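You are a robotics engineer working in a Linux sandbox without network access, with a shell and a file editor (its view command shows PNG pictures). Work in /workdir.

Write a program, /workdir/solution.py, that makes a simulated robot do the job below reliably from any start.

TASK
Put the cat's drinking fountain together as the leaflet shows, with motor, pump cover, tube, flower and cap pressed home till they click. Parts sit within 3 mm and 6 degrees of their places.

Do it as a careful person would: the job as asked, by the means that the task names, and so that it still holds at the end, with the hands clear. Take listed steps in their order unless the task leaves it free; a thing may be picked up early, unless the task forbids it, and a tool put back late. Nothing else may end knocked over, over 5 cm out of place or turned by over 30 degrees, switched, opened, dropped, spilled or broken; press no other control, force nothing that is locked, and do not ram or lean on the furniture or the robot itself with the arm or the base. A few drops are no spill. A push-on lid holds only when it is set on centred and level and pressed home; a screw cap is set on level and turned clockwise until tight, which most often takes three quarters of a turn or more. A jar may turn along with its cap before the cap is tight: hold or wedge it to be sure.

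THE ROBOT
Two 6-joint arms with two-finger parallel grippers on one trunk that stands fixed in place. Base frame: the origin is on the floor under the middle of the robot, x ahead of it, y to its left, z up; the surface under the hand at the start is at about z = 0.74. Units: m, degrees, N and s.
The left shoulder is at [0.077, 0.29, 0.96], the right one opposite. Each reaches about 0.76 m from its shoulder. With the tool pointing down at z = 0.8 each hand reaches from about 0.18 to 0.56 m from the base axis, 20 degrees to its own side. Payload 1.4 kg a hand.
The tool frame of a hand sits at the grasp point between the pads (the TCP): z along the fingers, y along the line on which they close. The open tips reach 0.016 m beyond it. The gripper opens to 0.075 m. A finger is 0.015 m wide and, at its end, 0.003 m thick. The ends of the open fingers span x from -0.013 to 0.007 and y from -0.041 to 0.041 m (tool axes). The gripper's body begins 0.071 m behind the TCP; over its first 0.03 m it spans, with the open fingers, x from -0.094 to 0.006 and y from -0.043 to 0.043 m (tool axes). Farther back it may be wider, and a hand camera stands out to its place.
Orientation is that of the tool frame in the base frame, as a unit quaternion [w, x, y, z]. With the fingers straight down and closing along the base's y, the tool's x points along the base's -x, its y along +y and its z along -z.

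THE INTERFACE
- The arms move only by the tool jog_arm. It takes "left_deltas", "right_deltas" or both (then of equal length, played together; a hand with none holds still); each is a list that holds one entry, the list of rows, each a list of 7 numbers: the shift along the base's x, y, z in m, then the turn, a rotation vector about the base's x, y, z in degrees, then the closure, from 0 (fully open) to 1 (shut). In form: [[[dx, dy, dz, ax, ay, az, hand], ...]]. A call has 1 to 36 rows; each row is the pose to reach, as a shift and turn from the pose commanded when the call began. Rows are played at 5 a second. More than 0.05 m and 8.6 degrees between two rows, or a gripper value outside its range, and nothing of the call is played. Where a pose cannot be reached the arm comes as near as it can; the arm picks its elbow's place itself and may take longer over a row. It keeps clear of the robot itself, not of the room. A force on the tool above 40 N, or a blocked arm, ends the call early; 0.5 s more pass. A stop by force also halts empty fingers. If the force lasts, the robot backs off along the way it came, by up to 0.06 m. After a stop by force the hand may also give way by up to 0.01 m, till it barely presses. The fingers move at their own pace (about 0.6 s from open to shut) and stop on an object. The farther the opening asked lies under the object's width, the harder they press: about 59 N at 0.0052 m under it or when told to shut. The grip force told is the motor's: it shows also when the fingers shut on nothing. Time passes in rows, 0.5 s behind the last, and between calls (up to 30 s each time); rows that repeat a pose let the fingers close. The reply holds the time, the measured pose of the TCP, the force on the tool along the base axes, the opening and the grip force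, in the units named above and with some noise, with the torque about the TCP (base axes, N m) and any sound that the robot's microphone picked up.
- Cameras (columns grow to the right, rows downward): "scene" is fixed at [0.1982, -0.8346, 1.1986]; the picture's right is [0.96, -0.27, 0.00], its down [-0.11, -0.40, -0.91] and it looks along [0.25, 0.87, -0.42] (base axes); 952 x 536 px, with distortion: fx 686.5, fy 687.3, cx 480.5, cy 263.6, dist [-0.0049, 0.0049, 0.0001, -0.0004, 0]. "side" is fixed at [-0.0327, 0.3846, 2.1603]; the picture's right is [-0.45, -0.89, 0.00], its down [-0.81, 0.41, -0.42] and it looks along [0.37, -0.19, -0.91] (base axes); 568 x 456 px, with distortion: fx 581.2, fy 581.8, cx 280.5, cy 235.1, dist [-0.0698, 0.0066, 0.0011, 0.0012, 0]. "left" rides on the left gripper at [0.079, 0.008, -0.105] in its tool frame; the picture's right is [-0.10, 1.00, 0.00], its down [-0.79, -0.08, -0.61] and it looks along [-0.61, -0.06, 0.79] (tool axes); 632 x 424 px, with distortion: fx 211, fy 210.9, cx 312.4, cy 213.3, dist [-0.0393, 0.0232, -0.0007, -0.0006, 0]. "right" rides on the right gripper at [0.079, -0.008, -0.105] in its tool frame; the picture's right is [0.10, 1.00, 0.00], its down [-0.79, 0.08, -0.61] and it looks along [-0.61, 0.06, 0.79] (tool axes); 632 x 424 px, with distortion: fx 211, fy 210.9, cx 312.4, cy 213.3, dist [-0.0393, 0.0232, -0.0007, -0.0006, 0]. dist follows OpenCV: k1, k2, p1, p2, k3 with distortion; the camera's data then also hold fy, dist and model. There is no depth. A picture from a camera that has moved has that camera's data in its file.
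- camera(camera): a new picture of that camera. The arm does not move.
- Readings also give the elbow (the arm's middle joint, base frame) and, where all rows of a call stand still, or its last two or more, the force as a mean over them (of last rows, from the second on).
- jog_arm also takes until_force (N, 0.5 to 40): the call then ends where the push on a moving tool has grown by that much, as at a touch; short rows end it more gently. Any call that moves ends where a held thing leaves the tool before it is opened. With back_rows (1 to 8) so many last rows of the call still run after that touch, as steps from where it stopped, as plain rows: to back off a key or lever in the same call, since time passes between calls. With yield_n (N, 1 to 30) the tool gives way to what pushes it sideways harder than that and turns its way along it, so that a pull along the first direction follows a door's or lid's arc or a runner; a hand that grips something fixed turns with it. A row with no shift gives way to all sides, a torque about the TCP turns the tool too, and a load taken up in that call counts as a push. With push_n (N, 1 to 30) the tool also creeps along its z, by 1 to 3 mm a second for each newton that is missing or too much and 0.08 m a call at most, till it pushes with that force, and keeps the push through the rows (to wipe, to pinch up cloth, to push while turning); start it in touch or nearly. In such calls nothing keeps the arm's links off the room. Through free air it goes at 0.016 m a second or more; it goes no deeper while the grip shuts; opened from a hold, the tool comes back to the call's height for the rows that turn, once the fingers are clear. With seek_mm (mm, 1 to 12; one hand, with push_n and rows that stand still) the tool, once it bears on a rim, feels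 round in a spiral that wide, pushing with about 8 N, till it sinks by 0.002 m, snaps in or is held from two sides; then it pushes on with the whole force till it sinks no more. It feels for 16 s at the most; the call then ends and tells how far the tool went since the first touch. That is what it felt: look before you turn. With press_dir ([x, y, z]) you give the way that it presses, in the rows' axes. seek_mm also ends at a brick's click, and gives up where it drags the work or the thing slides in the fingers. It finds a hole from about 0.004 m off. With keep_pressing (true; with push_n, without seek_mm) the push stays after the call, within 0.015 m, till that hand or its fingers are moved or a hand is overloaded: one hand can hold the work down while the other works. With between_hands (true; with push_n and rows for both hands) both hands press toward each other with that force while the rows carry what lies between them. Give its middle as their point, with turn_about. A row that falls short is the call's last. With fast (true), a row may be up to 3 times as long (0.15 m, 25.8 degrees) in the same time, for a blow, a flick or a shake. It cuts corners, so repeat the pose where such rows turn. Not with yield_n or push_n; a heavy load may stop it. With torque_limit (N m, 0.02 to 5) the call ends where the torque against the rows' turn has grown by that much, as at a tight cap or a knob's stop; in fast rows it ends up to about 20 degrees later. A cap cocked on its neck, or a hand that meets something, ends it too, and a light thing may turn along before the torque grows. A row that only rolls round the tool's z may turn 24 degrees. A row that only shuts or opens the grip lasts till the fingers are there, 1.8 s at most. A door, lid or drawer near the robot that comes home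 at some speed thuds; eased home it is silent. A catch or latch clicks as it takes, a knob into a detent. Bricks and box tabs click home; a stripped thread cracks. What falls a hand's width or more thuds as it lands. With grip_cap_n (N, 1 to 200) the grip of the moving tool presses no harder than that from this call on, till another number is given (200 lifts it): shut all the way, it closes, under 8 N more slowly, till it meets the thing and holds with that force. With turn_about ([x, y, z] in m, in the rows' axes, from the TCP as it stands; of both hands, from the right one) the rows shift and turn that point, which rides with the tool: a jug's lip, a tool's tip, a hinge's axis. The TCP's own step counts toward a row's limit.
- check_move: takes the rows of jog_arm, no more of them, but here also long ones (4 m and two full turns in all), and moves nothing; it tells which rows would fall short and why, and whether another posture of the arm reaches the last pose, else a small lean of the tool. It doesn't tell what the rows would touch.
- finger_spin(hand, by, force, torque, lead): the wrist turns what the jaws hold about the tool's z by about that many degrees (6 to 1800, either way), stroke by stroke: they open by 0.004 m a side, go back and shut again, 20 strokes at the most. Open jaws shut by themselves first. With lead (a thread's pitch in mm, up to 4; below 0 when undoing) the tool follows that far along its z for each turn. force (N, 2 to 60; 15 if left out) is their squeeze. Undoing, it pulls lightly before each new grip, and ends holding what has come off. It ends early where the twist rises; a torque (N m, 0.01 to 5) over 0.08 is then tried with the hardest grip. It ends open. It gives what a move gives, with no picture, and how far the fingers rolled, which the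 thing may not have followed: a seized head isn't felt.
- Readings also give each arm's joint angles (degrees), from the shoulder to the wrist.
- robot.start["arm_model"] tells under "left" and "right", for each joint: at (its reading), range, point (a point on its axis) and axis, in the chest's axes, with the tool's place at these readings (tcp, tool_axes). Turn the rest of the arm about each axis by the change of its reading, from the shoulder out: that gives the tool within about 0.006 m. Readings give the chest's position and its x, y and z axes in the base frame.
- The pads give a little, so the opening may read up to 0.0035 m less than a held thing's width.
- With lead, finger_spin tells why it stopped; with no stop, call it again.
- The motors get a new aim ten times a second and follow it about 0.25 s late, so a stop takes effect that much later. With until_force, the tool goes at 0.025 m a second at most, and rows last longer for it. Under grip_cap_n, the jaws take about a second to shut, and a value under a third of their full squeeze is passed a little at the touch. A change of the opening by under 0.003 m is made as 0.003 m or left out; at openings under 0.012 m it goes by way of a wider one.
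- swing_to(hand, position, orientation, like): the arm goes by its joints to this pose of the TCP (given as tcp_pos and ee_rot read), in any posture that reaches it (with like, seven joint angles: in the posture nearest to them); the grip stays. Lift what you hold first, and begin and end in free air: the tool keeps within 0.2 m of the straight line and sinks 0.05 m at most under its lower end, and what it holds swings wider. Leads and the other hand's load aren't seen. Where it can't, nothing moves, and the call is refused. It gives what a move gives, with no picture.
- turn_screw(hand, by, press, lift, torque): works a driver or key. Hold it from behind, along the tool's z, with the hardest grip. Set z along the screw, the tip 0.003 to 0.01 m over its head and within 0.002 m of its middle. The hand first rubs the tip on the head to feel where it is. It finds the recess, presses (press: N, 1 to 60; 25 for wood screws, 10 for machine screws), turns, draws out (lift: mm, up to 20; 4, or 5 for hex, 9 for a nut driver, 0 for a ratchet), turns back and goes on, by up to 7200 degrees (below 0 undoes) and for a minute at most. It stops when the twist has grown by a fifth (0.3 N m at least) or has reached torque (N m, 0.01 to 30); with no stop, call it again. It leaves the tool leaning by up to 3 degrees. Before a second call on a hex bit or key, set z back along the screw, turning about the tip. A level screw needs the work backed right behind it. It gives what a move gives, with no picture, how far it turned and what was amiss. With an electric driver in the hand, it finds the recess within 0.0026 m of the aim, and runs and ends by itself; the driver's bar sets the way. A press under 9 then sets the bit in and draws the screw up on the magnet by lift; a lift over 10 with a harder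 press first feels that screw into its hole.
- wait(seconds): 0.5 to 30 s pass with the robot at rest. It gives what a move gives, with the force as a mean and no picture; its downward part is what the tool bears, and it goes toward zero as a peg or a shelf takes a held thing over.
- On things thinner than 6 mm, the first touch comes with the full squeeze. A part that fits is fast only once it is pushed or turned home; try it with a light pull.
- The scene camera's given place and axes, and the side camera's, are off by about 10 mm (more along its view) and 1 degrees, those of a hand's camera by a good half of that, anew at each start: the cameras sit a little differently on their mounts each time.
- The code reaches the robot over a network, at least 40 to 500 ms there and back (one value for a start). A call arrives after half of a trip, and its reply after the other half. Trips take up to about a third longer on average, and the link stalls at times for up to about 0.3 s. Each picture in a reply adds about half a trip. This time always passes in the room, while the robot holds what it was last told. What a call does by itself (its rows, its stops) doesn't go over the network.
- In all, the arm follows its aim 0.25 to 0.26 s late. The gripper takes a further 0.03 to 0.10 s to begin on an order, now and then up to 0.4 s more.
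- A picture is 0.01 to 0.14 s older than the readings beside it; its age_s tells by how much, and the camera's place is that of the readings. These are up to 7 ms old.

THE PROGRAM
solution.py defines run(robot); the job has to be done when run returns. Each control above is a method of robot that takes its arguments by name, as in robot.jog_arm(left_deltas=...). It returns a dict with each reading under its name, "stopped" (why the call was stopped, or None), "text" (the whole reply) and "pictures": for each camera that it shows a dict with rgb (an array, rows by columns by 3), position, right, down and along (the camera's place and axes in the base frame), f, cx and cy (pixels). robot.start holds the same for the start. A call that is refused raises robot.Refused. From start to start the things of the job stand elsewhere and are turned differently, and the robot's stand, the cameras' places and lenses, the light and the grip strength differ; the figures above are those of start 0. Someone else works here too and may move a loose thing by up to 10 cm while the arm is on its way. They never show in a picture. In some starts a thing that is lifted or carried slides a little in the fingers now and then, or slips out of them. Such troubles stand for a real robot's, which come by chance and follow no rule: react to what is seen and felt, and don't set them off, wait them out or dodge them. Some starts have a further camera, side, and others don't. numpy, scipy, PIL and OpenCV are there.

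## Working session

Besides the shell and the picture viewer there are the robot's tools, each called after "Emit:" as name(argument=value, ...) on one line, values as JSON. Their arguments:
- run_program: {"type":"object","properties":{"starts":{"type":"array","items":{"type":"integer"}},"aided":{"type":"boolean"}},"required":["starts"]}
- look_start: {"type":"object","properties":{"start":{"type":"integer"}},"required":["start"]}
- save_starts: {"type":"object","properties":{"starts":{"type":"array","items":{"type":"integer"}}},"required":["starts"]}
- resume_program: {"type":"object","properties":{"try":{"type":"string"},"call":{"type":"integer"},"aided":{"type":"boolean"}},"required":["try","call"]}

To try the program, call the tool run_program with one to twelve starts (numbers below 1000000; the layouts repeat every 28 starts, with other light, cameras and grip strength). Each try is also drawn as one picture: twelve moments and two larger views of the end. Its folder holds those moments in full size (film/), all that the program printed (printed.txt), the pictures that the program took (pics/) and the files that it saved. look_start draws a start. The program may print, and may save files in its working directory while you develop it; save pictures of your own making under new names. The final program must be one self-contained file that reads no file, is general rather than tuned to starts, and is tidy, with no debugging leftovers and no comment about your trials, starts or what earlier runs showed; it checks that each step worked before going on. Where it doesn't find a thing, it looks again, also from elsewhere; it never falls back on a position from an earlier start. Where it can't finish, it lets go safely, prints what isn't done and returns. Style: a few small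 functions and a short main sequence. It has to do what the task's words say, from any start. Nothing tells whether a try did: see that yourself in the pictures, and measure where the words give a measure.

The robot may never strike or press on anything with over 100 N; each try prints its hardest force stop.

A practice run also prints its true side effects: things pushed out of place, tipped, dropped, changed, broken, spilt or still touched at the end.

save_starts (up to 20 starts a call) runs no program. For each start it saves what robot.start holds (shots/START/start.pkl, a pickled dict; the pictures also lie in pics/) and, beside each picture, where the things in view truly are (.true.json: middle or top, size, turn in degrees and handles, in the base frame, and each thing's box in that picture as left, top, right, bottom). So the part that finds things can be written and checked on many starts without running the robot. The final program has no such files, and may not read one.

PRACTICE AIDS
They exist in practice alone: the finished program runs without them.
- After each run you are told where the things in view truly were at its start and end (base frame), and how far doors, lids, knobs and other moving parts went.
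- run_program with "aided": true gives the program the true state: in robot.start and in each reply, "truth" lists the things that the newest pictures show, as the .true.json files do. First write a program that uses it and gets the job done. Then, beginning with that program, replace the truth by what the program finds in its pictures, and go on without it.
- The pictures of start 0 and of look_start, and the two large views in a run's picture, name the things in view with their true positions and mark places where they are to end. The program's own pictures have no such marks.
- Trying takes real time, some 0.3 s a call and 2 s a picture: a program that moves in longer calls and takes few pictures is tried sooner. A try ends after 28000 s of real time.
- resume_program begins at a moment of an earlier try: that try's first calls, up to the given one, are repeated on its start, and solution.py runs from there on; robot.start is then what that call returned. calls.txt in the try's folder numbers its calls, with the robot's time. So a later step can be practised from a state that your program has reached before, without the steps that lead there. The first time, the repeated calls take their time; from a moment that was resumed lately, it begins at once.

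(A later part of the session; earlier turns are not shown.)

Emit:
run_program(starts=[116,117,120,122,124,125,126,127], aided=true)

```text
start 116: the program ran to its end; ended at 1794 s after 1152 calls; force stops 0; side effects: none; picture: runs/036_start116/film.png
truly, at the start (base frame, m): fountain basin middle [0.589, -0.003, 0.775], turned 105.0 degrees; pump rotor middle [0.654, 0.157, 0.754], turned 105.0 degrees; pump sleeve middle [0.461, 0.365, 0.756], turned -21.0 degrees; level float middle [0.486, 0.212, 0.749], turned -45.0 degrees; mineral cartridge middle [0.536, -0.153, 0.761], turned 76.0 degrees; filter holder middle [0.677, 0.347, 0.753], turned -30.0 degrees; carbon filter middle [0.546, -0.36, 0.748], turned -90.0 degrees; carbon filter middle [0.54, -0.24, 0.748], turned -11.0 degrees; carbon filter middle [0.594, 0.155, 0.748], turned 102.0 degrees; carbon filter middle [0.465, -0.151, 0.748], turned 71.0 degrees; drinking dish middle [0.688, -0.346, 0.757], turned 89.0 degrees; pump motor middle [0.504, 0.15, 0.755], turned -97.0 degrees; pump cover middle [0.5, 0.278, 0.757], turned -3.0 degrees; riser tube middle [0.425, 0.292, 0.752], turned 174.0 degrees; flower spout middle [0.456, -0.235, 0.753], turned -118.0 degrees; bubbler cap middle [0.474, -0.367, 0.748], turned -135.0 degrees
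truly, at the end (base frame, m): fountain basin middle [0.479, -0.031, 0.775], turned 102.0 degrees; pump rotor middle [0.48, -0.032, 0.775], turned 72.0 degrees; pump sleeve middle [0.479, -0.032, 0.771], turned -82.0 degrees; level float middle [0.49, -0.081, 0.757], turned 72.0 degrees; mineral cartridge middle [0.47, 0.017, 0.769], turned 72.0 degrees; filter holder middle [0.48, -0.032, 0.813], turned -79.0 degrees; carbon filter middle [0.451, -0.076, 0.811], turned -19.0 degrees; carbon filter middle [0.436, -0.003, 0.811], turned -44.0 degrees; carbon filter middle [0.51, 0.013, 0.811], turned 84.0 degrees; carbon filter middle [0.525, -0.06, 0.811], turned 23.0 degrees; drinking dish middle [0.48, -0.032, 0.83], turned 102.0 degrees; pump motor middle [0.479, -0.031, 0.763], turned -116.0 degrees; pump cover middle [0.479, -0.031, 0.789], turned -67.0 degrees; riser tube middle [0.479, -0.031, 0.832], turned 56.0 degrees; flower spout middle [0.479, -0.031, 0.871], turned -100.0 degrees; bubbler cap middle [0.479, -0.031, 0.884], turned -94.0 degrees
Trying again: the filter does not go into its seat
The fountain is put together.
calls 1152 real 1731 cpu 87

start 117: the program ran to its end; ended at 2154 s after 793 calls; force stops 0; side effects: fountain riser is still touched; picture: runs/036_start117/film.png
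truly, at the start (base frame, m): fountain basin middle [0.517, 0.021, 0.775], turned -98.0 degrees; pump rotor middle [0.37, 0.472, 0.754], turned 122.0 degrees; pump sleeve middle [0.391, 0.178, 0.756], turned 96.0 degrees; level float middle [0.6, 0.162, 0.749], turned 53.0 degrees; mineral cartridge middle [0.39, -0.031, 0.761], turned -62.0 degrees; filter holder middle [0.55, 0.353, 0.753], turned -97.0 degrees; carbon filter middle [0.488, 0.161, 0.748], turned -41.0 degrees; carbon filter middle [0.413, -0.299, 0.748], turned 120.0 degrees; carbon filter middle [0.577, -0.113, 0.748], turned 124.0 degrees; carbon filter middle [0.373, 0.029, 0.748], turned -103.0 degrees; drinking dish middle [0.545, -0.24, 0.757], turned -90.0 degrees; pump motor middle [0.344, 0.106, 0.755], turned -173.0 degrees; pump cover middle [0.41, 0.396, 0.757], turned 27.0 degrees; riser tube middle [0.395, 0.254, 0.752], turned 58.0 degrees; flower spout middle [0.379, -0.124, 0.753], turned -123.0 degrees; bubbler cap middle [0.506, -0.113, 0.748], turned 171.0 degrees
truly, at the end (base frame, m): fountain basin middle [0.469, 0.025, 0.775], turned -94.0 degrees; pump rotor middle [0.47, 0.026, 0.775], turned 57.0 degrees; pump sleeve middle [0.469, 0.025, 0.771], turned 76.0 degrees; level float middle [0.349, 0.478, 0.749], turned 98.0 degrees; mineral cartridge middle [0.429, -0.192, 0.761], turned -47.0 degrees; filter holder middle [0.488, 0.562, 0.753], turned -75.0 degrees; carbon filter middle [0.461, 0.421, 0.748], turned -12.0 degrees; carbon filter middle [0.413, -0.299, 0.748], turned 120.0 degrees; carbon filter middle [0.577, -0.113, 0.748], turned 124.0 degrees; carbon filter middle [0.373, -0.579, 0.748], turned 136.0 degrees; drinking dish middle [0.545, -0.24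, 0.757], turned -90.0 degrees; pump motor middle [0.469, 0.025, 0.763], turned 152.0 degrees; pump cover middle [0.469, 0.025, 0.789], turned -7.0 degrees; riser tube middle [0.161, -0.067, 0.083], turned 134.0 degrees; flower spout middle [0.375, -0.122, 0.758], turned -129.0 degrees; bubbler cap middle [0.506, -0.113, 0.748], turned 171.0 degrees
Trying again: the tube is not where it was
Trying again: the fingers did not close on the tube
Trying again: the tube is not where it was
Trying again: the tube is not where it was
Trying again: the tube is not where it was
Trying again: the tube is not where it was
Trying again: the tube is not where it was
Trying again: the tube is not where it was
Trying again: the tube is not where it was
Trying again: the tube is not where it was
Trying again: the tube is not where it was
Trying again: the tube is not where it was
Trying again: the tube is not where it was
Trying again: the tube is not where it was
Trying again: the tube is not where it was
Trying again: the tube is not where it was
Trying again: the tube is not where it was
Not fitted: tube, cartridge, float, filter holder, filter, filter, filter, filter, dish, flower, cap
calls 793 real 1872 cpu 400

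start 120: the program ran to its end; ended at 1407 s after 829 calls; force stops 0; side effects: none; picture: runs/036_start120/film.png
truly, at the start (base frame, m): fountain basin middle [0.497, 0.046, 0.775], turned -5.0 degrees; pump rotor middle [0.533, 0.225, 0.754], turned -85.0 degrees; pump sleeve middle [0.6, 0.194, 0.756], turned 14.0 degrees; level float middle [0.503, -0.448, 0.749], turned -81.0 degrees; mineral cartridge middle [0.558, -0.125, 0.761], turned -35.0 degrees; filter holder middle [0.646, 0.345, 0.753], turned -10.0 degrees; carbon filter middle [0.488, -0.129, 0.748], turned 94.0 degrees; carbon filter middle [0.386, -0.432, 0.748], turned -79.0 degrees; carbon filter middle [0.633, -0.013, 0.748], turned -85.0 degrees; carbon filter middle [0.432, 0.199, 0.748], turned 33.0 degrees; drinking dish middle [0.654, -0.334, 0.757], turned -160.0 degrees; pump motor middle [0.389, 0.41, 0.755], turned 126.0 degrees; pump cover middle [0.358, -0.049, 0.757], turned 171.0 degrees; riser tube middle [0.436, 0.312, 0.752], turned 12.0 degrees; flower spout middle [0.432, -0.224, 0.753], turned 34.0 degrees; bubbler cap middle [0.589, -0.199, 0.748], turned 24.0 degrees
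truly, at the end (base frame, m): fountain basin middle [0.455, 0.068, 0.775], turned -3.0 degrees; pump rotor middle [0.455, 0.069, 0.775], turned -108.0 degrees; pump sleeve middle [0.455, 0.068, 0.771], turned -18.0 degrees; level float middle [0.405, 0.07, 0.757], turned -69.0 degrees; mineral cartridge middle [0.506, 0.065, 0.769], turned 10.0 degrees; filter holder middle [0.456, 0.068, 0.813], turned -93.0 degrees; carbon filter middle [0.415, 0.032, 0.811], turned 105.0 degrees; carbon filter middle [0.491, 0.028, 0.811], turned -22.0 degrees; carbon filter middle [0.496, 0.102, 0.811], turned -87.0 degrees; carbon filter middle [0.42, 0.107, 0.811], turned -74.0 degrees; drinking dish middle [0.456, 0.068, 0.83], turned -93.0 degrees; pump motor middle [0.455, 0.068, 0.763], turned 78.0 degrees; pump cover middle [0.455, 0.068, 0.789], turned -161.0 degrees; riser tube middle [0.455, 0.068, 0.832], turned -37.0 degrees; flower spout middle [0.455, 0.068, 0.871], turned 64.0 degrees; bubbler cap middle [0.455, 0.068, 0.884], turned 67.0 degrees
Trying again: the left hand met something
The fountain is put together.
calls 829 real 1359 cpu 83

start 122: the program ran to its end; ended at 1664 s after 1109 calls; force stops 0; side effects: none; picture: runs/036_start122/film.png
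truly, at the start (base frame, m): fountain basin middle [0.625, -0.003, 0.775], turned -97.0 degrees; pump rotor middle [0.485, 0.304, 0.754], turned 71.0 degrees; pump sleeve middle [0.681, 0.155, 0.756], turned 82.0 degrees; level float middle [0.473, 0.181, 0.749], turned 41.0 degrees; mineral cartridge middle [0.475, -0.359, 0.761], turned -180.0 degrees; filter holder middle [0.761, 0.337, 0.753], turned 84.0 degrees; carbon filter middle [0.565, -0.194, 0.748], turned -116.0 degrees; carbon filter middle [0.691, -0.182, 0.748], turned -97.0 degrees; carbon filter middle [0.475, -0.437, 0.748], turned -62.0 degrees; carbon filter middle [0.486, -0.018, 0.748], turned 179.0 degrees; drinking dish middle [0.696, -0.311, 0.757], turned 90.0 degrees; pump motor middle [0.535, 0.142, 0.755], turned 153.0 degrees; pump cover middle [0.583, 0.232, 0.757], turned 118.0 degrees; riser tube middle [0.559, 0.393, 0.752], turned 24.0 degrees; flower spout middle [0.543, -0.338, 0.753], turned -46.0 degrees; bubbler cap middle [0.451, -0.227, 0.748], turned -89.0 degrees
truly, at the end (base frame, m): fountain basin middle [0.513, 0.045, 0.775], turned -94.0 degrees; pump rotor middle [0.513, 0.045, 0.775], turned 41.0 degrees; pump sleeve middle [0.513, 0.045, 0.771], turned 50.0 degrees; level float middle [0.516, 0.096, 0.757], turned -38.0 degrees; mineral cartridge middle [0.51, -0.004, 0.769], turned -84.0 degrees; filter holder middle [0.514, 0.045, 0.813], turned 86.0 degrees; carbon filter middle [0.474, 0.01, 0.811], turned -91.0 degrees; carbon filter middle [0.551, 0.006, 0.811], turned -57.0 degrees; carbon filter middle [0.555, 0.08, 0.811], turned -21.0 degrees; carbon filter middle [0.479, 0.086, 0.811], turned 58.0 degrees; drinking dish middle [0.514, 0.046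, 0.83], turned 176.0 degrees; pump motor middle [0.513, 0.045, 0.763], turned 119.0 degrees; pump cover middle [0.513, 0.045, 0.789], turned 74.0 degrees; riser tube middle [0.513, 0.045, 0.832], turned 71.0 degrees; flower spout middle [0.513, 0.045, 0.871], turned 4.0 degrees; bubbler cap middle [0.513, 0.045, 0.884], turned -63.0 degrees
The fountain is put together.
calls 1109 real 1784 cpu 89

start 124: the program ran to its end; ended at 1297 s after 714 calls; force stops 0; side effects: none; picture: runs/036_start124/film.png
truly, at the start (base frame, m): fountain basin middle [0.397, 0.048, 0.775], turned -79.0 degrees; pump rotor middle [0.449, 0.496, 0.754], turned -90.0 degrees; pump sleeve middle [0.249, 0.098, 0.756], turned -136.0 degrees; level float middle [0.527, 0.111, 0.749], turned -162.0 degrees; mineral cartridge middle [0.267, -0.354, 0.761], turned -42.0 degrees; filter holder middle [0.451, 0.317, 0.753], turned -90.0 degrees; carbon filter middle [0.393, -0.095, 0.748], turned -80.0 degrees; carbon filter middle [0.281, -0.084, 0.748], turned 177.0 degrees; carbon filter middle [0.491, -0.098, 0.748], turned -85.0 degrees; carbon filter middle [0.479, 0.193, 0.748], turned -79.0 degrees; drinking dish middle [0.433, -0.227, 0.757], turned -87.0 degrees; pump motor middle [0.398, 0.186, 0.755], turned 95.0 degrees; pump cover middle [0.311, 0.204, 0.757], turned 132.0 degrees; riser tube middle [0.305, 0.34, 0.752], turned -122.0 degrees; flower spout middle [0.384, -0.403, 0.753], turned 122.0 degrees; bubbler cap middle [0.64, -0.223, 0.748], turned -168.0 degrees
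truly, at the end (base frame, m): fountain basin middle [0.397, 0.048, 0.775], turned -79.0 degrees; pump rotor middle [0.396, 0.048, 0.775], turned -153.0 degrees; pump sleeve middle [0.396, 0.048, 0.771], turned -125.0 degrees; level float middle [0.388, 0.097, 0.757], turned -166.0 degrees; mineral cartridge middle [0.406, 0.0, 0.771], turned 119.0 degrees; filter holder middle [0.398, 0.048, 0.813], turned -169.0 degrees; carbon filter middle [0.443, 0.017, 0.811], turned 97.0 degrees; carbon filter middle [0.368, 0.004, 0.811], turned -91.0 degrees; carbon filter middle [0.355, 0.078, 0.811], turned -84.0 degrees; drinking dish middle [0.398, 0.048, 0.83], turned -79.0 degrees; pump motor middle [0.397, 0.048, 0.763], turned 1.0 degrees; pump cover middle [0.397, 0.048, 0.789], turned 83.0 degrees; riser tube middle [0.397, 0.048, 0.832], turned 10.0 degrees; flower spout middle [0.397, 0.048, 0.871], turned -176.0 degrees; bubbler cap middle [0.397, 0.048, 0.884], turned -111.0 degrees
The fountain is put together.
calls 714 real 1207 cpu 62

start 125: the program ran to its end; ended at 1068 s after 693 calls; force stops 0; side effects: none; picture: runs/036_start125/film.png
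truly, at the start (base frame, m): fountain basin middle [0.52, -0.1, 0.775], turned -90.0 degrees; pump rotor middle [0.389, 0.075, 0.754], turned -101.0 degrees; pump sleeve middle [0.518, 0.043, 0.756], turned -59.0 degrees; level float middle [0.444, 0.048, 0.749], turned 156.0 degrees; mineral cartridge middle [0.428, -0.237, 0.761], turned 54.0 degrees; filter holder middle [0.614, 0.257, 0.753], turned -20.0 degrees; carbon filter middle [0.372, -0.438, 0.748], turned -41.0 degrees; carbon filter middle [0.559, -0.223, 0.748], turned -114.0 degrees; carbon filter middle [0.552, -0.318, 0.748], turned -90.0 degrees; carbon filter middle [0.598, 0.105, 0.748], turned 167.0 degrees; drinking dish middle [0.57, -0.455, 0.757], turned 166.0 degrees; pump motor middle [0.382, -0.165, 0.755], turned 49.0 degrees; pump cover middle [0.439, 0.137, 0.757], turned 45.0 degrees; riser tube middle [0.437, 0.234, 0.752], turned -128.0 degrees; flower spout middle [0.423, -0.559, 0.753], turned 10.0 degrees; bubbler cap middle [0.489, -0.285, 0.748], turned -15.0 degrees
truly, at the end (base frame, m): fountain basin middle [0.421, -0.082, 0.775], turned -92.0 degrees; pump rotor middle [0.421, -0.083, 0.775], turned -121.0 degrees; pump sleeve middle [0.422, -0.083, 0.771], turned -32.0 degrees; level float middle [0.423, -0.033, 0.757], turned 78.0 degrees; mineral cartridge middle [0.419, -0.131, 0.771], turned 126.0 degrees; filter holder middle [0.422, -0.083, 0.813], turned -92.0 degrees; carbon filter middle [0.462, -0.045, 0.811], turned 17.0 degrees; carbon filter middle [0.459, -0.122, 0.811], turned -175.0 degrees; carbon filter middle [0.386, -0.043, 0.811], turned 135.0 degrees; drinking dish middle [0.422, -0.083, 0.83], turned -92.0 degrees; pump motor middle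 [0.421, -0.082, 0.763], turned 61.0 degrees; pump cover middle [0.421, -0.082, 0.789], turned 28.0 degrees; riser tube middle [0.421, -0.082, 0.832], turned -47.0 degrees; flower spout middle [0.421, -0.082, 0.871], turned 66.0 degrees; bubbler cap middle [0.421, -0.082, 0.884], turned 43.0 degrees
The fountain is put together.
calls 693 real 1038 cpu 67

start 126: the program ran to its end; ended at 1716 s after 947 calls; force stops 0; side effects: none; picture: runs/036_start126/film.png
truly, at the start (base frame, m): fountain basin middle [0.538, 0.097, 0.775], turned -93.0 degrees; pump rotor middle [0.432, 0.342, 0.754], turned 39.0 degrees; pump sleeve middle [0.438, 0.254, 0.756], turned -137.0 degrees; level float middle [0.394, 0.168, 0.749], turned -122.0 degrees; mineral cartridge middle [0.454, -0.343, 0.761], turned -61.0 degrees; filter holder middle [0.587, 0.479, 0.753], turned -85.0 degrees; carbon filter middle [0.386, -0.088, 0.748], turned -4.0 degrees; carbon filter middle [0.546, -0.051, 0.748], turned 94.0 degrees; carbon filter middle [0.61, -0.037, 0.748], turned -2.0 degrees; carbon filter middle [0.603, 0.243, 0.748], turned -86.0 degrees; drinking dish middle [0.546, -0.182, 0.757], turned -87.0 degrees; pump motor middle [0.383, 0.012, 0.755], turned -80.0 degrees; pump cover middle [0.369, 0.345, 0.757], turned -177.0 degrees; riser tube middle [0.441, 0.488, 0.752], turned 23.0 degrees; flower spout middle [0.407, -0.192, 0.753], turned 25.0 degrees; bubbler cap middle [0.478, -0.051, 0.748], turned 86.0 degrees
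truly, at the end (base frame, m): fountain basin middle [0.453, 0.076, 0.775], turned -90.0 degrees; level float middle [0.453, 0.125, 0.757], turned 147.0 degrees; mineral cartridge middle [0.454, 0.026, 0.769], turned 29.0 degrees; filter holder middle [0.453, 0.077, 0.813], turned -89.0 degrees; carbon filter middle [0.415, 0.038, 0.811], turned 12.0 degrees; carbon filter middle [0.491, 0.039, 0.811], turned 110.0 degrees; carbon filter middle [0.492, 0.116, 0.811], turned 28.0 degrees; carbon filter middle [0.415, 0.114, 0.811], turned -131.0 degrees; drinking dish middle [0.453, 0.077, 0.83], turned -89.0 degrees; pump motor middle [0.453, 0.076, 0.763], turned -66.0 degrees; riser tube middle [0.453, 0.076, 0.832], turned 55.0 degrees; flower spout middle [0.453, 0.076, 0.871], turned 53.0 degrees; bubbler cap middle [0.453, 0.076, 0.884], turned -168.0 degrees
Trying again: the right hand met something
The fountain is put together.
calls 947 real 1556 cpu 84

start 127: the program ran to its end; ended at 1352 s after 859 calls; force stops 0; side effects: none; picture: runs/036_start127/film.png
truly, at the start (base frame, m): fountain basin middle [0.551, -0.039, 0.775], turned -85.0 degrees; pump rotor middle [0.628, 0.102, 0.754], turned -3.0 degrees; pump sleeve middle [0.415, 0.334, 0.756], turned 98.0 degrees; level float middle [0.386, -0.26, 0.749], turned 144.0 degrees; mineral cartridge middle [0.446, -0.417, 0.761], turned 128.0 degrees; filter holder middle [0.558, 0.251, 0.753], turned -97.0 degrees; carbon filter middle [0.414, 0.006, 0.748], turned 64.0 degrees; carbon filter middle [0.557, -0.188, 0.748], turned 143.0 degrees; carbon filter middle [0.63, -0.196, 0.748], turned -86.0 degrees; carbon filter middle [0.477, -0.2, 0.748], turned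 9.0 degrees; drinking dish middle [0.599, -0.393, 0.757], turned 165.0 degrees; pump motor middle [0.445, 0.118, 0.755], turned 22.0 degrees; pump cover middle [0.555, 0.103, 0.757], turned 25.0 degrees; riser tube middle [0.362, 0.082, 0.752], turned -161.0 degrees; flower spout middle [0.374, -0.177, 0.753], turned -56.0 degrees; bubbler cap middle [0.381, -0.343, 0.748], turned -147.0 degrees
truly, at the end (base frame, m): fountain basin middle [0.464, -0.024, 0.775], turned -89.0 degrees; pump rotor middle [0.464, -0.024, 0.775], turned -90.0 degrees; pump sleeve middle [0.464, -0.023, 0.771], turned 54.0 degrees; level float middle [0.463, 0.026, 0.757], turned -141.0 degrees; mineral cartridge middle [0.465, -0.073, 0.769], turned -126.0 degrees; filter holder middle [0.464, -0.025, 0.813], turned -89.0 degrees; carbon filter middle [0.427, -0.063, 0.811], turned 110.0 degrees; carbon filter middle [0.503, -0.062, 0.811], turned -6.0 degrees; carbon filter middle [0.426, 0.012, 0.811], turned -40.0 degrees; carbon filter middle [0.501, 0.014, 0.811], turned -5.0 degrees; drinking dish middle [0.465, -0.024, 0.83], turned -89.0 degrees; pump motor middle [0.464, -0.024, 0.763], turned 7.0 degrees; pump cover middle [0.464, -0.024, 0.789], turned 9.0 degrees; riser tube middle [0.464, -0.024, 0.832], turned 122.0 degrees; flower spout middle [0.464, -0.024, 0.871], turned -52.0 degrees; bubbler cap middle [0.464, -0.024, 0.884], turned -85.0 degrees
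The fountain is put together.
calls 859 real 1274 cpu 70
```

```bash
cd /workdir/runs/036_start117; grep -n "TROUBLE\|LOSE\|ASTRAY\|examined\|LET_GO\|PICK\|PUT_DOWN\|SEARCH\|seated\|FETCH\|CLEAR\|DRAG" trace.txt | cut -c1-170 | head -120; cat /workdir/dev/q
```

```text
29:#26 SEARCH 
30:#26 CLEAR  basin[515.1  19.2 774.8] [-60.   0.   0.] 14
33:#26 PICK  right cartridge[388.3 -31.3 761. ] [-2.8  0.  49. ]
44:#36 PUT_DOWN  right [ 428. -192.  740.]
62:#49 PICK  right filter[371.   29.1 748.5] [-0.2 -0.9 23.5]
73:#59 PUT_DOWN  right [ 372. -584.  740.]
105:#88 SEARCH 
108:#88 PICK  left motor[341.7 106.5 755.1] [-2.8  0.7 29. ]
149:#122  seated motor off [-0.  -0.1 -0.3] ([0.748, 0.778], 0, 152.0) -94.0 check 110/0.75 0.6 [-0.6 -0.1  0.5 -0.5 -0.6  0. ] due 0
150:#122 SEARCH 
153:#122 PICK  left rotor[367.8 475.1 754.5] [-2. -2. 37.]
200:#163  seated rotor off [ 1.   1.  -0.2] ([0.76, 0.789], 0, 56.0) -94.0 check 90/0.96 0.2 [ 0.3 -0.2 -0.5 -0.5 -0.5  0.1] due 0
201:#163 SEARCH 
204:#163 PICK  left pump cover[407.1 399.4 757. ] [-1.8 -0.5 24.8]
251:#202  seated pump cover off [-0.1 -0.1 -0.2] ([0.772, 0.806], 0, -7.0) -94.0 check 143/0.84 0.6 [-0.2 -0.5 -0.2 -0.1 -0.1 -0. ] due 0
252:#202 SEARCH 
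255:#202 PICK  left sleeve[388.2 179.9 755.8] [-1.4  1.4 33.8]
310:#251  seated sleeve off [ 0.   0.  -0.1] ([0.755, 0.787], 0, 76.0) -94.0 check 147/0.84 0.0 [ 0.2 -0.1  0.  -0.6 -0.6  0. ] due 0
311:#251 SEARCH 
314:#251 PICK  left tube[392.2 254.5 751.8] [-11.    0.   54.6]
325:#262 PUT_DOWN  left [344.  349.9 754.3]
342:#277 SEARCH 
345:#277 PICK  right tube[345.8 310.4 751.7] [-7.8  0.  65.6]
358:#291 PUT_DOWN  right [344. -80. 740.]
376:#305 SEARCH 
379:#305 PICK  left tube[344.4 -81.3 778. ] [-2.8  0.  67. ]
390:#313 LOSE tube [344.4 -81.3 778. ] true off [ 7.6 -6.7  2. ]
391:#313 TROUBLE Trouble the tube is not where it was
392:#313 SEARCH 
400:#320 LOSE flower [ 372.8 -123.   753.2] true off [2.2 1.  4.8]
425:#342 LOSE flower [ 371.9 -122.9  758.8] true off [ 3.1  0.9 -0.8]
436:#350  examined flower 47 true 47 [ 1.8  1.5 -0.8]
439:#350 PICK  left tube[ 351.2 -101.1  778. ] [-1.4  2.5 67. ]
451:#361 TROUBLE Trouble the fingers did not close on the tube
452:#361 SEARCH 
455:#361 PICK  left tube[354.1 -96.9 778. ] [-2.5  1.4 67. ]
463:#366 LOSE tube [354.1 -96.9 778. ] true off [-193.1   29.9 -695. ]
464:#366 TROUBLE Trouble the tube is not where it was
465:#366 SEARCH 
530:#429 FETCH  tube[494.1 280.4 751.6]
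531:#429 CLEAR  tube[494.1 280.4 751.6] [-229.8   10.4    0. ] 46
534:#429 PICK  left filter holder[546.8 354.5 753.4] [-0.5  1.8 26.8]
550:#440 LOSE tube [494.1 280.4 751.6] true off [-333.1 -347.4 -668.6]
552:#440 PUT_DOWN  left [484. 564. 740.]
568:#451 SEARCH 
586:#466 FETCH  tube[657.6 207.6 751.6]
587:#466 CLEAR  tube[657.6 207.6 751.6] [-227.3   35.1    0. ] 46
590:#466 PICK  left float[595.4 162.4 748.7] [-3.6  1.  25.1]
601:#476 PUT_DOWN  left [344. 480. 740.]
618:#489 PICK  left filter[484.7 161.7 748.3] [-3.6  1.  24.1]
629:#499 PUT_DOWN  left [456. 424. 740.]
647:#512 DRAG  left tube[659.1 207.2 751.7] [-1.   0.2  0. ]
655:#518 LOSE tube [659.1 207.2 751.7] true off [-498.1 -274.2 -668.7]
656:#518 TROUBLE Trouble the tube is not where it was
657:#518 SEARCH 
679:#537 FETCH  tube[659.   83.9 751.6]
680:#537 CLEAR  tube[659.   83.9 751.6] [-216.4   78.     0. ] 46
683:#537 DRAG  left tube[659.   83.9 751.6] [-0.9  0.3  0. ]
691:#543 LOSE tube [659.   83.9 751.6] true off [-498.  -150.9 -668.6]
692:#543 TROUBLE Trouble the tube is not where it was
693:#543 SEARCH 
711:#558 FETCH  tube[665.9  79.2 751.6]
712:#558 CLEAR  tube[665.9  79.2 751.6] [-216.1   78.7    0. ] 46
715:#558 DRAG  left tube[665.9  79.2 751.6] [-0.9  0.3  0. ]
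723:#563 LOSE tube [665.9  79.2 751.6] true off [-504.9 -146.2 -668.6]
724:#563 TROUBLE Trouble the tube is not where it was
725:#563 SEARCH 
741:#576 FETCH  tube[664.1  81.4 751.6]
742:#576 CLEAR  tube[664.1  81.4 751.6] [-216.3   78.3    0. ] 46
745:#576 DRAG  left tube[664.1  81.4 751.6] [-0.9  0.3  0. ]
753:#581 LOSE tube [664.1  81.4 751.6] true off [-503.1 -148.4 -668.6]
754:#581 TROUBLE Trouble the tube is not where it was
755:#581 SEARCH 
773:#596 FETCH  tube[663.8  76.4 751.6]
774:#596 CLEAR  tube[663.8  76.4 751.6] [-215.7   79.9    0. ] 46
777:#596 DRAG  left tube[663.8  76.4 751.6] [-0.9  0.3  0. ]
785:#601 LOSE tube [663.8  76.4 751.6] true off [-502.8 -143.4 -668.6]
786:#601 TROUBLE Trouble the tube is not where it was
787:#601 SEARCH 
807:#618 FETCH  tube[665.6  75.8 751.6]
808:#618 CLEAR  tube[665.6  75.8 751.6] [-215.7   79.8    0. ] 46
811:#618 DRAG  left tube[665.6  75.8 751.6] [-0.9  0.3  0. ]
819:#624 LOSE tube [665.6  75.8 751.6] true off [-504.6 -142.8 -668.6]
820:#624 TROUBLE Trouble the tube is not where it was
821:#624 SEARCH 
839:#639 FETCH  tube[663.5  75.7 751.6]
840:#639 CLEAR  tube[663.5  75.7 751.6] [-215.6   80.1    0. ] 46
843:#639 DRAG  left tube[663.5  75.7 751.6] [-0.9  0.3  0. ]
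851:#644 LOSE tube [663.5  75.7 751.6] true off [-502.5 -142.7 -668.6]
852:#644 TROUBLE Trouble the tube is not where it was
853:#644 SEARCH 
873:#661 FETCH  tube[659.   94.7 751.6]
874:#661 CLEAR  tube[659.   94.7 751.6] [-217.6   74.6    0. ] 46
877:#661 DRAG  left tube[659.   94.7 751.6] [-0.9  0.3  0. ]
885:#667 LOSE tube [659.   94.7 751.6] true off [-498.  -161.7 -668.6]
886:#667 TROUBLE Trouble the tube is not where it was
887:#667 SEARCH 
903:#680 FETCH  tube[664.5  79.7 751.6]
904:#680 CLEAR  tube[664.5  79.7 751.6] [-216.1   78.8    0. ] 46
907:#680 DRAG  left tube[664.5  79.7 751.6] [-0.9  0.3  0. ]
915:#685 LOSE tube [664.5  79.7 751.6] true off [-503.5 -146.7 -668.6]
916:#685 TROUBLE Trouble the tube is not where it was
917:#685 SEARCH 
937:#702 PICK  left tube[661.   30.4 751.6] [-7.8  0.  65.6]
946:#708 LOSE tube [661.   30.4 751.6] true off [-500.   -97.4 -668.6]
947:#708 TROUBLE Trouble the tube is not where it was
948:#708 SEARCH 
966:#723 FETCH  tube[668.8  80.5 751.6]
967:#723 CLEAR  tube[668.8  80.5 751.6] [-216.4   78.     0. ] 46
970:#723 DRAG  left tube[668.8  80.5 751.6] [-0.9  0.3  0. ]
978:#729 LOSE tube [668.8  80.5 751.6] true off [-507.8 -147.5 -668.6]
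979:#729 TROUBLE Trouble the tube is not where it was
980:#729 SEARCH 
998:#745 FETCH  tube[669.3  80.5 751.6]
999:#745 CLEAR  tube[669.3  80.5 751.6] [-216.4   78.     0. ] 46
1002:#745 DRAG  left tube[669.3  80.5 751.6] [-0.9  0.3  0. ]
1010:#751 LOSE tube [669.3  80.5 751.6] true off [-508.3 -147.5 -668.6]
1011:#751 TROUBLE Trouble the tube is not where it was
1012:#751 SEARCH 
1030:#766 FETCH  tube[663.2  76.2 751.6]
#!/bin/bash
# q RUN from to : compact trace
./p $1 $2 $3 400 | sed 's/ jog / /;s/relerr /e/;s/ tilt / t/;s/ foot / f/;s/ lag / L/;s/ look / @/;s/ corr / /;s/ held / h/' | cut -c1-${4:-125}
```

View /workdir/runs/036_start117/film.png

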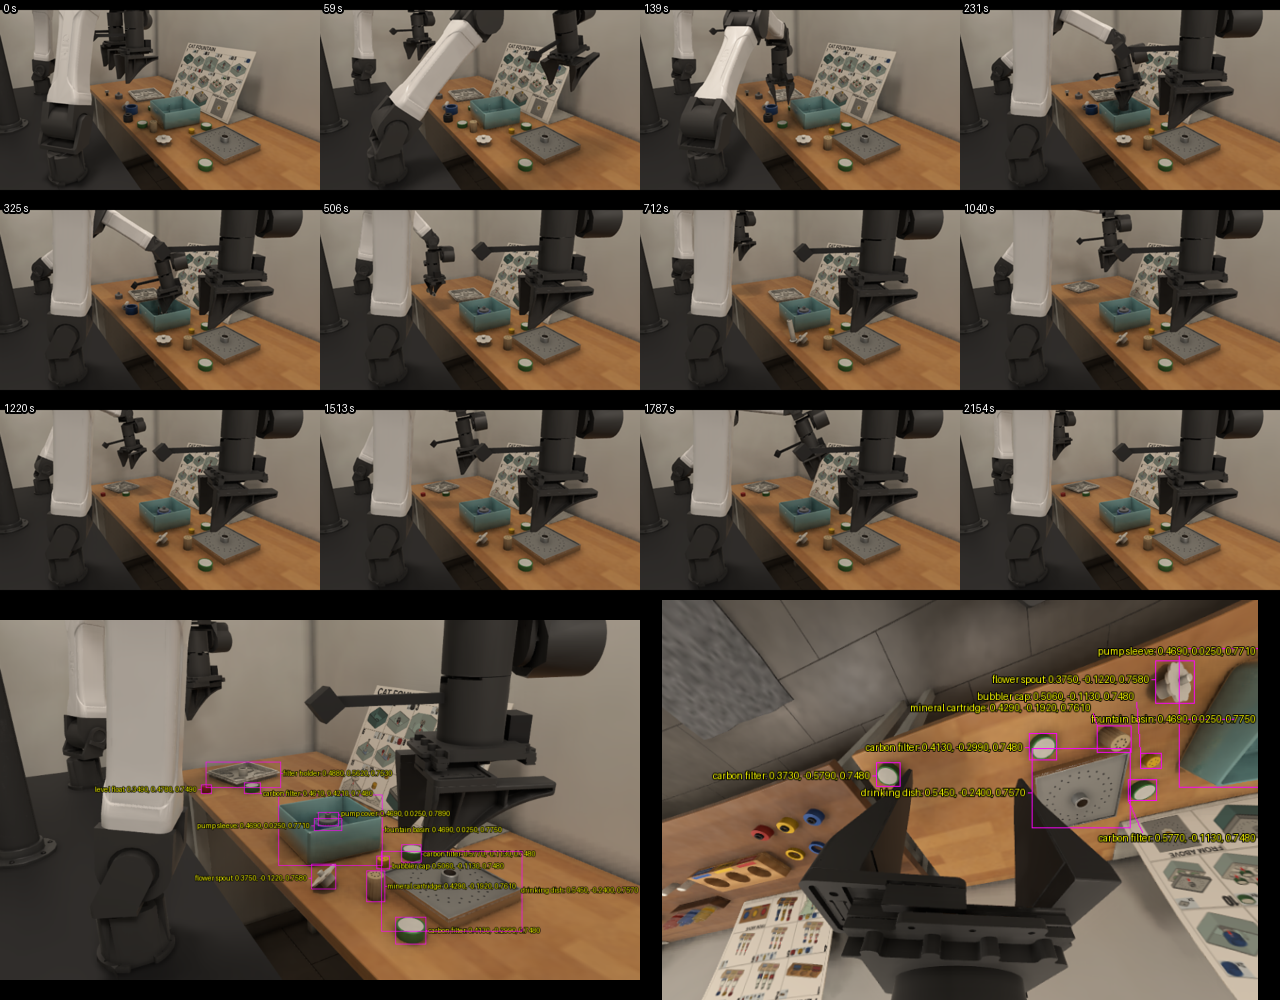

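```bash
cd /workdir/dev; ./q 036_start117 251 366 170; ls /workdir/runs/036_start117/pics | sed -n 1,400p | awk -F_ '$1>=285 && $1<=366' | grep png | tr '\n' ' '
```

```text
#251 @l [-0.1 0.4 -0.3 -0.1 -0. 0.] basi 575/85
#251 seated sleeve off [0. 0. -0.1] ([0.755, 0.787], 0, 76.0) -94.0 check 147/0.84 0.0 [0.2 -0.1 0. -0.6 -0.6 0.] due 0
#251 SEARCH 
#251 NEXT_MOVE tube[392.2 254.5 751.8] None
#251 plan left lean 95 r 343 joints [0. 36. 109. 34. 91. 60.] to [344. 349.9 754.3] False
#251 PICK left tube[392.2 254.5 751.8] [-11. 0. 54.6]
#253 l travel [401.3 268.6 813.2] L[0.8 -0.3 0.4] F -0.1 w 66.4 
#254 l set_fingers [401.4 269.1 813.5] L[-0.1 -0.5 -0.3] F -0.2 w 34.4 
#255 @l [-0.2 -3.6 2.4 -0.1 -0.2 -0.2] basi 45/100
#256 l steer [401.3 270.3 787.1] L[-0. -0.6 -0.8] F 0.9 w 34.4 
#257 @l [0.2 -0.4 0.5 -0.1 -0.2 -0.1] basi 32/100
#258 l steer [401.6 269.6 761.7] L[-0.4 0.1 -0.9] F 0.6 w 34.4 
#259 @l [0.2 0.1 0. 0.1 -0.2 -0.] 
#260 l set_fingers [401.7 269.7 761.5] L[-0.3 0.1 -0.6] F 1.7 w 16.8 
#261 l pick [401.4 270.4 779.9] L[-0.1 -0.6 1.] F -1.2 w 16.8 e[0.9 0.1 -1.1] f32.5/13 t94.0/94
#262 @l [-0.1 -0.1 -0.5 -0.1 -0. -0.] h0.87 e[1.4 -0.1 -0.8] f32.8/13 t94.7/94 basi 15/100
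#262 PUT_DOWN left [344. 349.9 754.3]
#264 l travel [344.4 294.8 817.7] L[-0.7 -0.9 -0.1] F -0.2 w 16.8 e[-0.4 0.1 -0.9] f70.2/51 t93.8/93
#265 @l [0.1 1.4 0.3 -0.1 0. 0.3] h0.90 e[-2.9 -2.6 -1.2] f70.7/51 t94.0/93 basi 62/86 filt 139/69
#266 l steer [343.1 294.2 786.5] L[0.6 0.3 0.] F 0.6 w 16.8 e[-1.7 -2.5 -0.8] f39.3/20 t94.0/93
#267 @l [0.2 0.4 0.2 -0. 0. 0.] h0.87 e[-0.8 -3.2 -1.] f39.5/20 t94.0/93 basi 38/87
#268 l steer [343.5 294.3 767.6] L[0.9 0.4 -0.] F 0.8 w 16.8 e[-0.9 -3. -0.9] f20.4/1 t94.0/93
#269 @l [0.2 0.1 -0.2 -0.1 -0. 0.] h0.86 e[-0.9 -3.2 -0.6] f20.1/1 t94.0/93 basi 39/96
#269 SINK left 14.289544097394469 3
#270 l sink [343.8 294.7 764.6] L[0.9 0.2 -0.1] F 0.7 w 16.8 e[-1. -3.4 -0.9] f17.3/-2 t94.0/93
#271 l sink [344.2 294.7 762.2] L[0.4 0.2 -0.2] F 2.8 w 16.8 e[-0.5 -3.4 -0.5] f14.9/-4 t94.0/93
#272 l sink [343.8 294.9 761.4] L[0.8 0. -1.9] F 8.3 w 16.8 e[-0. -3.6 0.3] f14.2/-5 t94.1/94
#273 l unload [344.7 293. 762.3] L[0.1 0.2 0.6] F 0.0 w 16.8 e[-0.9 -3.6 -0.4] f14.6/-4 t93.6/93
#274 l unload [344.5 293.7 762.5] L[0.1 1.2 0.8] F 1.0 w 16.8 e[-0.8 -4.4 -0.7] f15.0/-5 t93.7/94
#274 RELEASE left 34
#275 l set_fingers [344.4 294.2 762.5] L[0.2 0.7 0.8] F 0.5 w 33.6 e[0.4 -4.9 -0.7] f14.9/-7 t93.7/94
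#276 l release [344.2 294. 800.5] L[0.4 0.9 0.7] F -0.6 w 33.6 
#277 @l [-1. -0.4 -0.4 -0.2 -0.1 -0.1] basi 52/96
#277 SEARCH 
#277 NEXT_MOVE tube[345.8 310.4 751.7] None
#277 plan right lean -45 r 649 joints [61. 72. 53. 8. 68. -21.] to [344. -80. 740.] False
#277 PICK right tube[345.8 310.4 751.7] [-7.8 0. 65.6]
#279 l travel [305.4 414.7 970.4] L[-0.3 0.3 0.3] F 0.4 w 33.6 
#281 r travel [345.9 281.4 811.7] L[-0.4 1. -1.6] F 0.6 w 57.6 
#282 r set_fingers [346.1 282. 811.5] L[-0.2 -0.6 0.2] F 0.2 w 33.6 
#283 @r [0.7 0.3 -3.2 -0.6 0.2 -0.2] 
#284 r steer [345.5 281.9 782.4] L[-0.4 -0.7 0.3] F 0.5 w 33.6 
#285 @r [-0.1 -0.3 0.6 -0.2 0.2 -0.] 
#286 r steer [345.2 281.1 756.7] L[-0.3 0.4 1.2] F 0.7 w 33.6 
#287 r steer [345.6 282.9 756.3] L[-0.6 -0.3 2.4] F -0.0 w 33.6 
#288 @r [0.4 -0.4 -0.6 -0.2 0.1 0.] hold 415/58
#289 r set_fingers [345.6 282.6 755.9] L[-0.2 -0.4 2.3] F 0.0 w 16.8 
#290 r pick [345.3 282.6 774.4] L[0. -0.5 3.7] F -0.8 w 16.8 e[-0.6 -4.2 -0.4] f32.8/11 t93.8/94
#291 @r [0.1 0. -0.9 -0.2 0.1 0.] h0.92 e[-0.5 -4.4 0.4] f32.0/11 t93.9/94 
#291 PUT_DOWN right [344. -80. 740.]
#293 r travel [340.7 -74.1 864.2] L[0.2 -1.2 1.4] F 0.3 w 16.4 e[2.2 -6.4 1.5] f57.3/57 t0.4/11
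#294 @r [-1.3 0.9 1.8 0.8 0.3 -0.3] h0.17 e[4.4 -7.9 -0.5] f59.3/57 t0.8/11 basi 700/93
#295 r steer [340.8 -74.5 832.2] L[0.2 -0.3 -0.7] F 0.4 w 16.4 e[5. -7.4 0.2] f25.6/23 t0.4/11
#296 @r [-0.5 0.5 0. 0.7 -0.1 -0.] h0.15 e[5.6 -8.1 0.2] f25.6/23 t0.7/11 basi 656/94
#297 r steer [340.7 -74.7 812.5] L[0.3 -0.3 -0.6] F 0.5 w 16.4 e[5. -8. 0.9] f5.9/4 t0.2/11
#298 follow flower [376.7 -125.4 753.2] -> [376.7 -125.4 753.2] False true off [0.3 1.4 4.8]
#298 @r [-0.1 0.1 0.2 0.5 0. 0.] h0.13 e[5.3 -8.2 0.7] f6.1/4 t0.0/11 basi 626/90
#298 SINK right 0.0 3
#299 r sink [340.6 -74.6 809.8] L[0.3 -0.2 -0.8] F 0.7 w 16.4 e[6.2 -8. 0.6] f3.2/1 t0.4/12
#300 r sink [340.8 -75.1 807.9] L[0.1 0.4 -1.4] F 2.4 w 16.4 e[6. -7.4 0.4] f1.4/-1 t0.4/12
#301 r sink [341. -75.3 807.6] L[-0. 0.6 -3.6] F 4.0 w 16.4 e[5.8 -7.1 0.7] f1.1/-1 t0.7/12
#302 r unload [341. -75.2 808.] L[-0. 0.5 -1.7] F 0.9 w 16.4 e[5.7 -7.3 0.3] f1.5/-1 t0.8/12
#302 RELEASE right 34
#303 r set_fingers [340.9 -75. 807.9] L[0.1 0.3 -1.6] F 0.5 w 34.4 e[5.9 -7.4 0.4] f1.4/-1 t0.7/12
#304 r release [341.4 -74.7 842.6] L[-0.5 -0.1 1.7] F -0.6 w 34.4 
#305 follow tube [344.4 -81.3 778.] -> [344.4 -81.3 778.] False true off [7.6 -6.7 2.]
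#305 @r [0.3 -0.4 -0.7 0.3 0.1 0.1] basi 639/92 flow 64/54
#305 SEARCH 
#305 NEXT_MOVE tube[344.4 -81.3 778.] None
#305 plan left lean 15 r 473 joints [53. 49. 74. 42. 89. -5.] to [0. 0. 54.] True
#305 PICK left tube[344.4 -81.3 778.] [-2.8 0. 67.]
#307 r travel [304.3 -414.3 971.8] L[-0.1 0.1 -0.2] F -0.2 w 34.4 
#309 l travel [342.2 -79. 853.3] L[0.8 0.2 -0.2] F -0.2 w 33.6 
#310 l set_fingers [342.2 -79.1 853.3] L[0. 0.1 0.] F -0.1 w 33.6 
#311 follow flower [372.8 -123. 753.2] -> [372.8 -123. 753.2] False true off [2.2 1. 4.8]
#311 follow tube [344.4 -81.3 778.] -> [344.4 -81.3 778.] False true off [7.6 -6.7 2.]
#311 @l [2.1 1.2 -2.7 0.6 0.3 -0.1] basi 532/87
#312 l steer [343.4 -78.5 832.8] L[-0.4 -0.3 -0.8] F 0.7 w 33.6 
#313 follow flower [372.8 -123. 753.2] -> [372.8 -123. 753.2] False true off [2.2 1. 4.8]
#313 follow tube [344.4 -81.3 778.] -> [344.4 -81.3 778.] False true off [7.6 -6.7 2.]
#313 @l [-0.5 0.4 -1.5 0.6 -0.5 0.1] basi 518/91
#313 LOSE tube [344.4 -81.3 778.] true off [7.6 -6.7 2.]
#313 TROUBLE Trouble the tube is not where it was
#313 SEARCH 
#315 l travel [304.4 413.6 969.1] L[-0.1 0.1 0.1] F 0.6 w 33.6 
#316 r travel [338.5 -87. 940.5] L[-0.3 1. -0.5] F -0.7 w 34.4 
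#317 r set_fingers [338.4 -87.2 940.] L[0.1 0.2 0.5] F 0.5 w 74.4 
#318 follow flower [372.8 -123. 753.2] -> [372.8 -123. 753.2] False true off [2.2 1. 4.8]
#318 @r [-2.6 -2. 1.8 0. -0.3 0.2] basi 662/89
#319 r travel [376.9 -147.6 940.3] L[-0.1 -0.9 0.2] F -0.2 w 74.4 
#320 follow flower [372.8 -123. 753.2] -> [372.8 -123. 753.2] False true off [2.2 1. 4.8]
#320 LOSE flower [372.8 -123. 753.2] true off [2.2 1. 4.8]
#320 @r [0.9 1.2 0.5 0.1 -0.2 0.2] basi 415/89
#321 r travel [307.2 -51.5 939.8] L[1. -0.3 0.3] F -0.3 w 74.4 
#322 @r [-0.8 -0.1 -0.2 -0.2 -0.2 0.] basi 469/95
#323 r travel [305.2 -414.2 969.8] L[-0.5 0.1 0.2] F 0.7 w 74.4 
#324 l travel [570.5 390.5 930.5] L[1.6 -0.2 -0.5] F -0.7 w 33.6 
#325 l set_fingers [571.9 390.7 931.1] L[-1.3 -0.2 -0.6] F -0.5 w 74.8 
#326 @l [-1.2 -2.2 5.3 -0.3 -0.1 -0.] 
#327 l travel [562.1 165.3 929.6] L[-1.1 -0.1 -0.2] F 0.7 w 74.8 
#328 @l [-0.7 -0.4 -0.1 0.1 0.1 -0.] basi 385/92 filt 69/65
#329 l travel [443. -21.2 948.3] L[-0. -0.2 1.7] F 0.5 w 74.8 
#330 @l [-0.3 0.6 -3.9 0.2 -0.2 -0.] basi 600/82 filt 124/65 flow 107/53
#331 l travel [432.3 149.5 941.2] L[-1.4 0.7 -1.2] F -0.4 w 74.8 
#332 @l [0.8 -0.3 3.6 0.1 -0.2 0.1] basi 702/90 flow 110/58
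#333 l travel [452.9 370.3 919.3] L[1.1 -0.9 0.7] F -0.2 w 74.8 
#334 @l [0.9 -0.9 1.5 -0.4 -0. 0.1] basi 176/97
#335 l travel [282.6 358.9 929.7] L[-0.4 0.6 0.3] F 0.1 w 74.8 
#336 @l [0.1 0.1 0.6 -0.3 -0.4 0.] basi 638/87
#337 l travel [251.7 138.7 930.4] L[-0.2 0.6 -0.4] F -0.3 w 74.8 
#338 @l [-0.6 0.6 0.9 0. -0.1 0.] basi 462/89
#339 l travel [304.8 414.9 970.3] L[-0.1 -0.8 -0.3] F -0.0 w 74.8 
#340 @l [0.5 -1. 0.6 -0.4 -0.2 -0.] basi 377/88
#341 l travel [367.3 272. 950.3] L[1.5 1. -0.3] F -0.5 w 74.8 
#342 @l [-0.1 0.5 -1.4 0.1 0.1 -0.] basi 650/90
#342 EXAMINE flower[371.9 -122.9 758.8]
#342 LOSE flower [371.9 -122.9 758.8] true off [3.1 0.9 -0.8]
#343 l travel [305.8 415. 969.7] L[-1.1 -0.9 0.3] F -0.4 w 74.8 
#344 r travel [337.9 -142.4 851.1] L[0.5 0.5 0.6] F -0.3 w 74.4 
#345 follow tube [351.2 -101.1 778.] -> [351.2 -101.1 778.] False true off [0.8 13.1 2.]
#345 @r [0.2 0.2 -0. 0. 0. 0.1] basi 249/85
#346 r travel [333.3 -120.6 853.1] L[-0.6 0.3 0.1] F 0.1 w 74.4 
#347 follow tube [351.2 -101.1 778.] -> [351.2 -101.1 778.] False true off [0.8 13.1 2.]
#347 @r [0.3 1. -1.2 -0.2 0.1 0.1] basi 582/92
#349 r travel [354.4 -157.6 833.7] L[-0.3 -0.4 -0.8] F 0.3 w 74.4 
#350 follow tube [351.2 -101.1 778.] -> [351.2 -101.1 778.] False true off [0.8 13.1 2.]
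#350 @r [0.6 -1.2 0.2 0.3 -0.1 -0.2] basi 171/89
#350 examined flower 47 true 47 [1.8 1.5 -0.8]
#350 NEXT_MOVE tube[351.2 -101.1 778.] None
#350 plan left lean 15 r 493 joints [54. 53. 66. 45. 89. -3.] to [0. 0. 54.] True
#350 PICK left tube[351.2 -101.1 778.] [-1.4 2.5 67.]
#351 r travel [305. -413.6 969.9] L[-0.3 -0.5 0.1] F 0.4 w 74.4 
#353 l travel [349.7 -99. 853.1] L[0. 0.4 -0.1] F 0.2 w 74.8 
#354 l set_fingers [349.3 -98.1 852.] L[0.4 -0.9 1.1] F 0.2 w 33.6 
#355 @l [0.4 0.3 -7.7 0.5 -0.5 0.1] basi 458/89 tube 166/47 flow 75/60
#356 l steer [353.5 -95.4 834.1] L[-0.5 -0.5 -1.] F 1.0 w 33.6 
#357 @l [-0. -0.1 0.4 0.5 -0.5 0.1] basi 446/90 tube 165/58
#358 l steer [352.5 -94.6 807.1] L[-0.4 -0.4 -1.1] F 0.8 w 33.6 
#359 follow tube [354.1 -96.9 778.] -> [354.1 -96.9 778.] False true off [-2.1 8.9 2.]
#359 @l [0.1 0.6 0.5 0.3 -0.2 0.] basi 353/89
#360 l set_fingers [352.5 -93.7 807.5] L[-0.2 -0.7 -0.9] F 0.5 w 0.0 heard: thud
#361 l set_fingers [352.9 -94.1 807.] L[-0.6 -0.3 -0.4] F -0.1 w 34.0 
#361 TROUBLE Trouble the fingers did not close on the tube
#361 SEARCH 
#361 NEXT_MOVE tube[354.1 -96.9 778.] None
#361 plan left lean 15 r 491 joints [54. 53. 65. 47. 96. 25.] to [0. 0. 54.] True
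#361 PICK left tube[354.1 -96.9 778.] [-2.5 1.4 67.]
#362 l travel [351.1 -96. 852.7] L[-0.1 0.1 -0.1] F -0.5 w 34.0 
#363 l set_fingers [351.2 -96. 852.9] L[-0.1 0. -0.2] F -0.0 w 34.0 
#364 follow tube [354.1 -96.9 778.] -> [354.1 -96.9 778.] False true off [-193.1 29.9 -695.]
#364 @l [0.9 1.3 0.1 0.4 -0.2 0.2] basi 643/85
#365 l steer [351.1 -94.6 833.2] L[0.4 -0.9 -1.3] F 0.2 w 34.0 
#366 follow tube [354.1 -96.9 778.] -> [354.1 -96.9 778.] False true off [-193.1 29.9 -695.]
#366 @l [0.7 -0.1 -0.2 0.3 -0.2 0.1] basi 601/88
#366 LOSE tube [354.1 -96.9 778.] true off [-193.1 29.9 -695.]
#366 TROUBLE Trouble the tube is not where it was
#366 SEARCH 
285_left.png 290_left.png 292_left.png 294_left.png 297_left.png 301_left.png 303_left.png 305_left.png 313_left.png 320_right.png 322_right.png 325_right.png 328_right.png 332_right.png 334_right.png 336_right.png 343_right.png 350_left.png 352_left.png 357_right.png 359_right.png 362_right.png 366_left.png 
```

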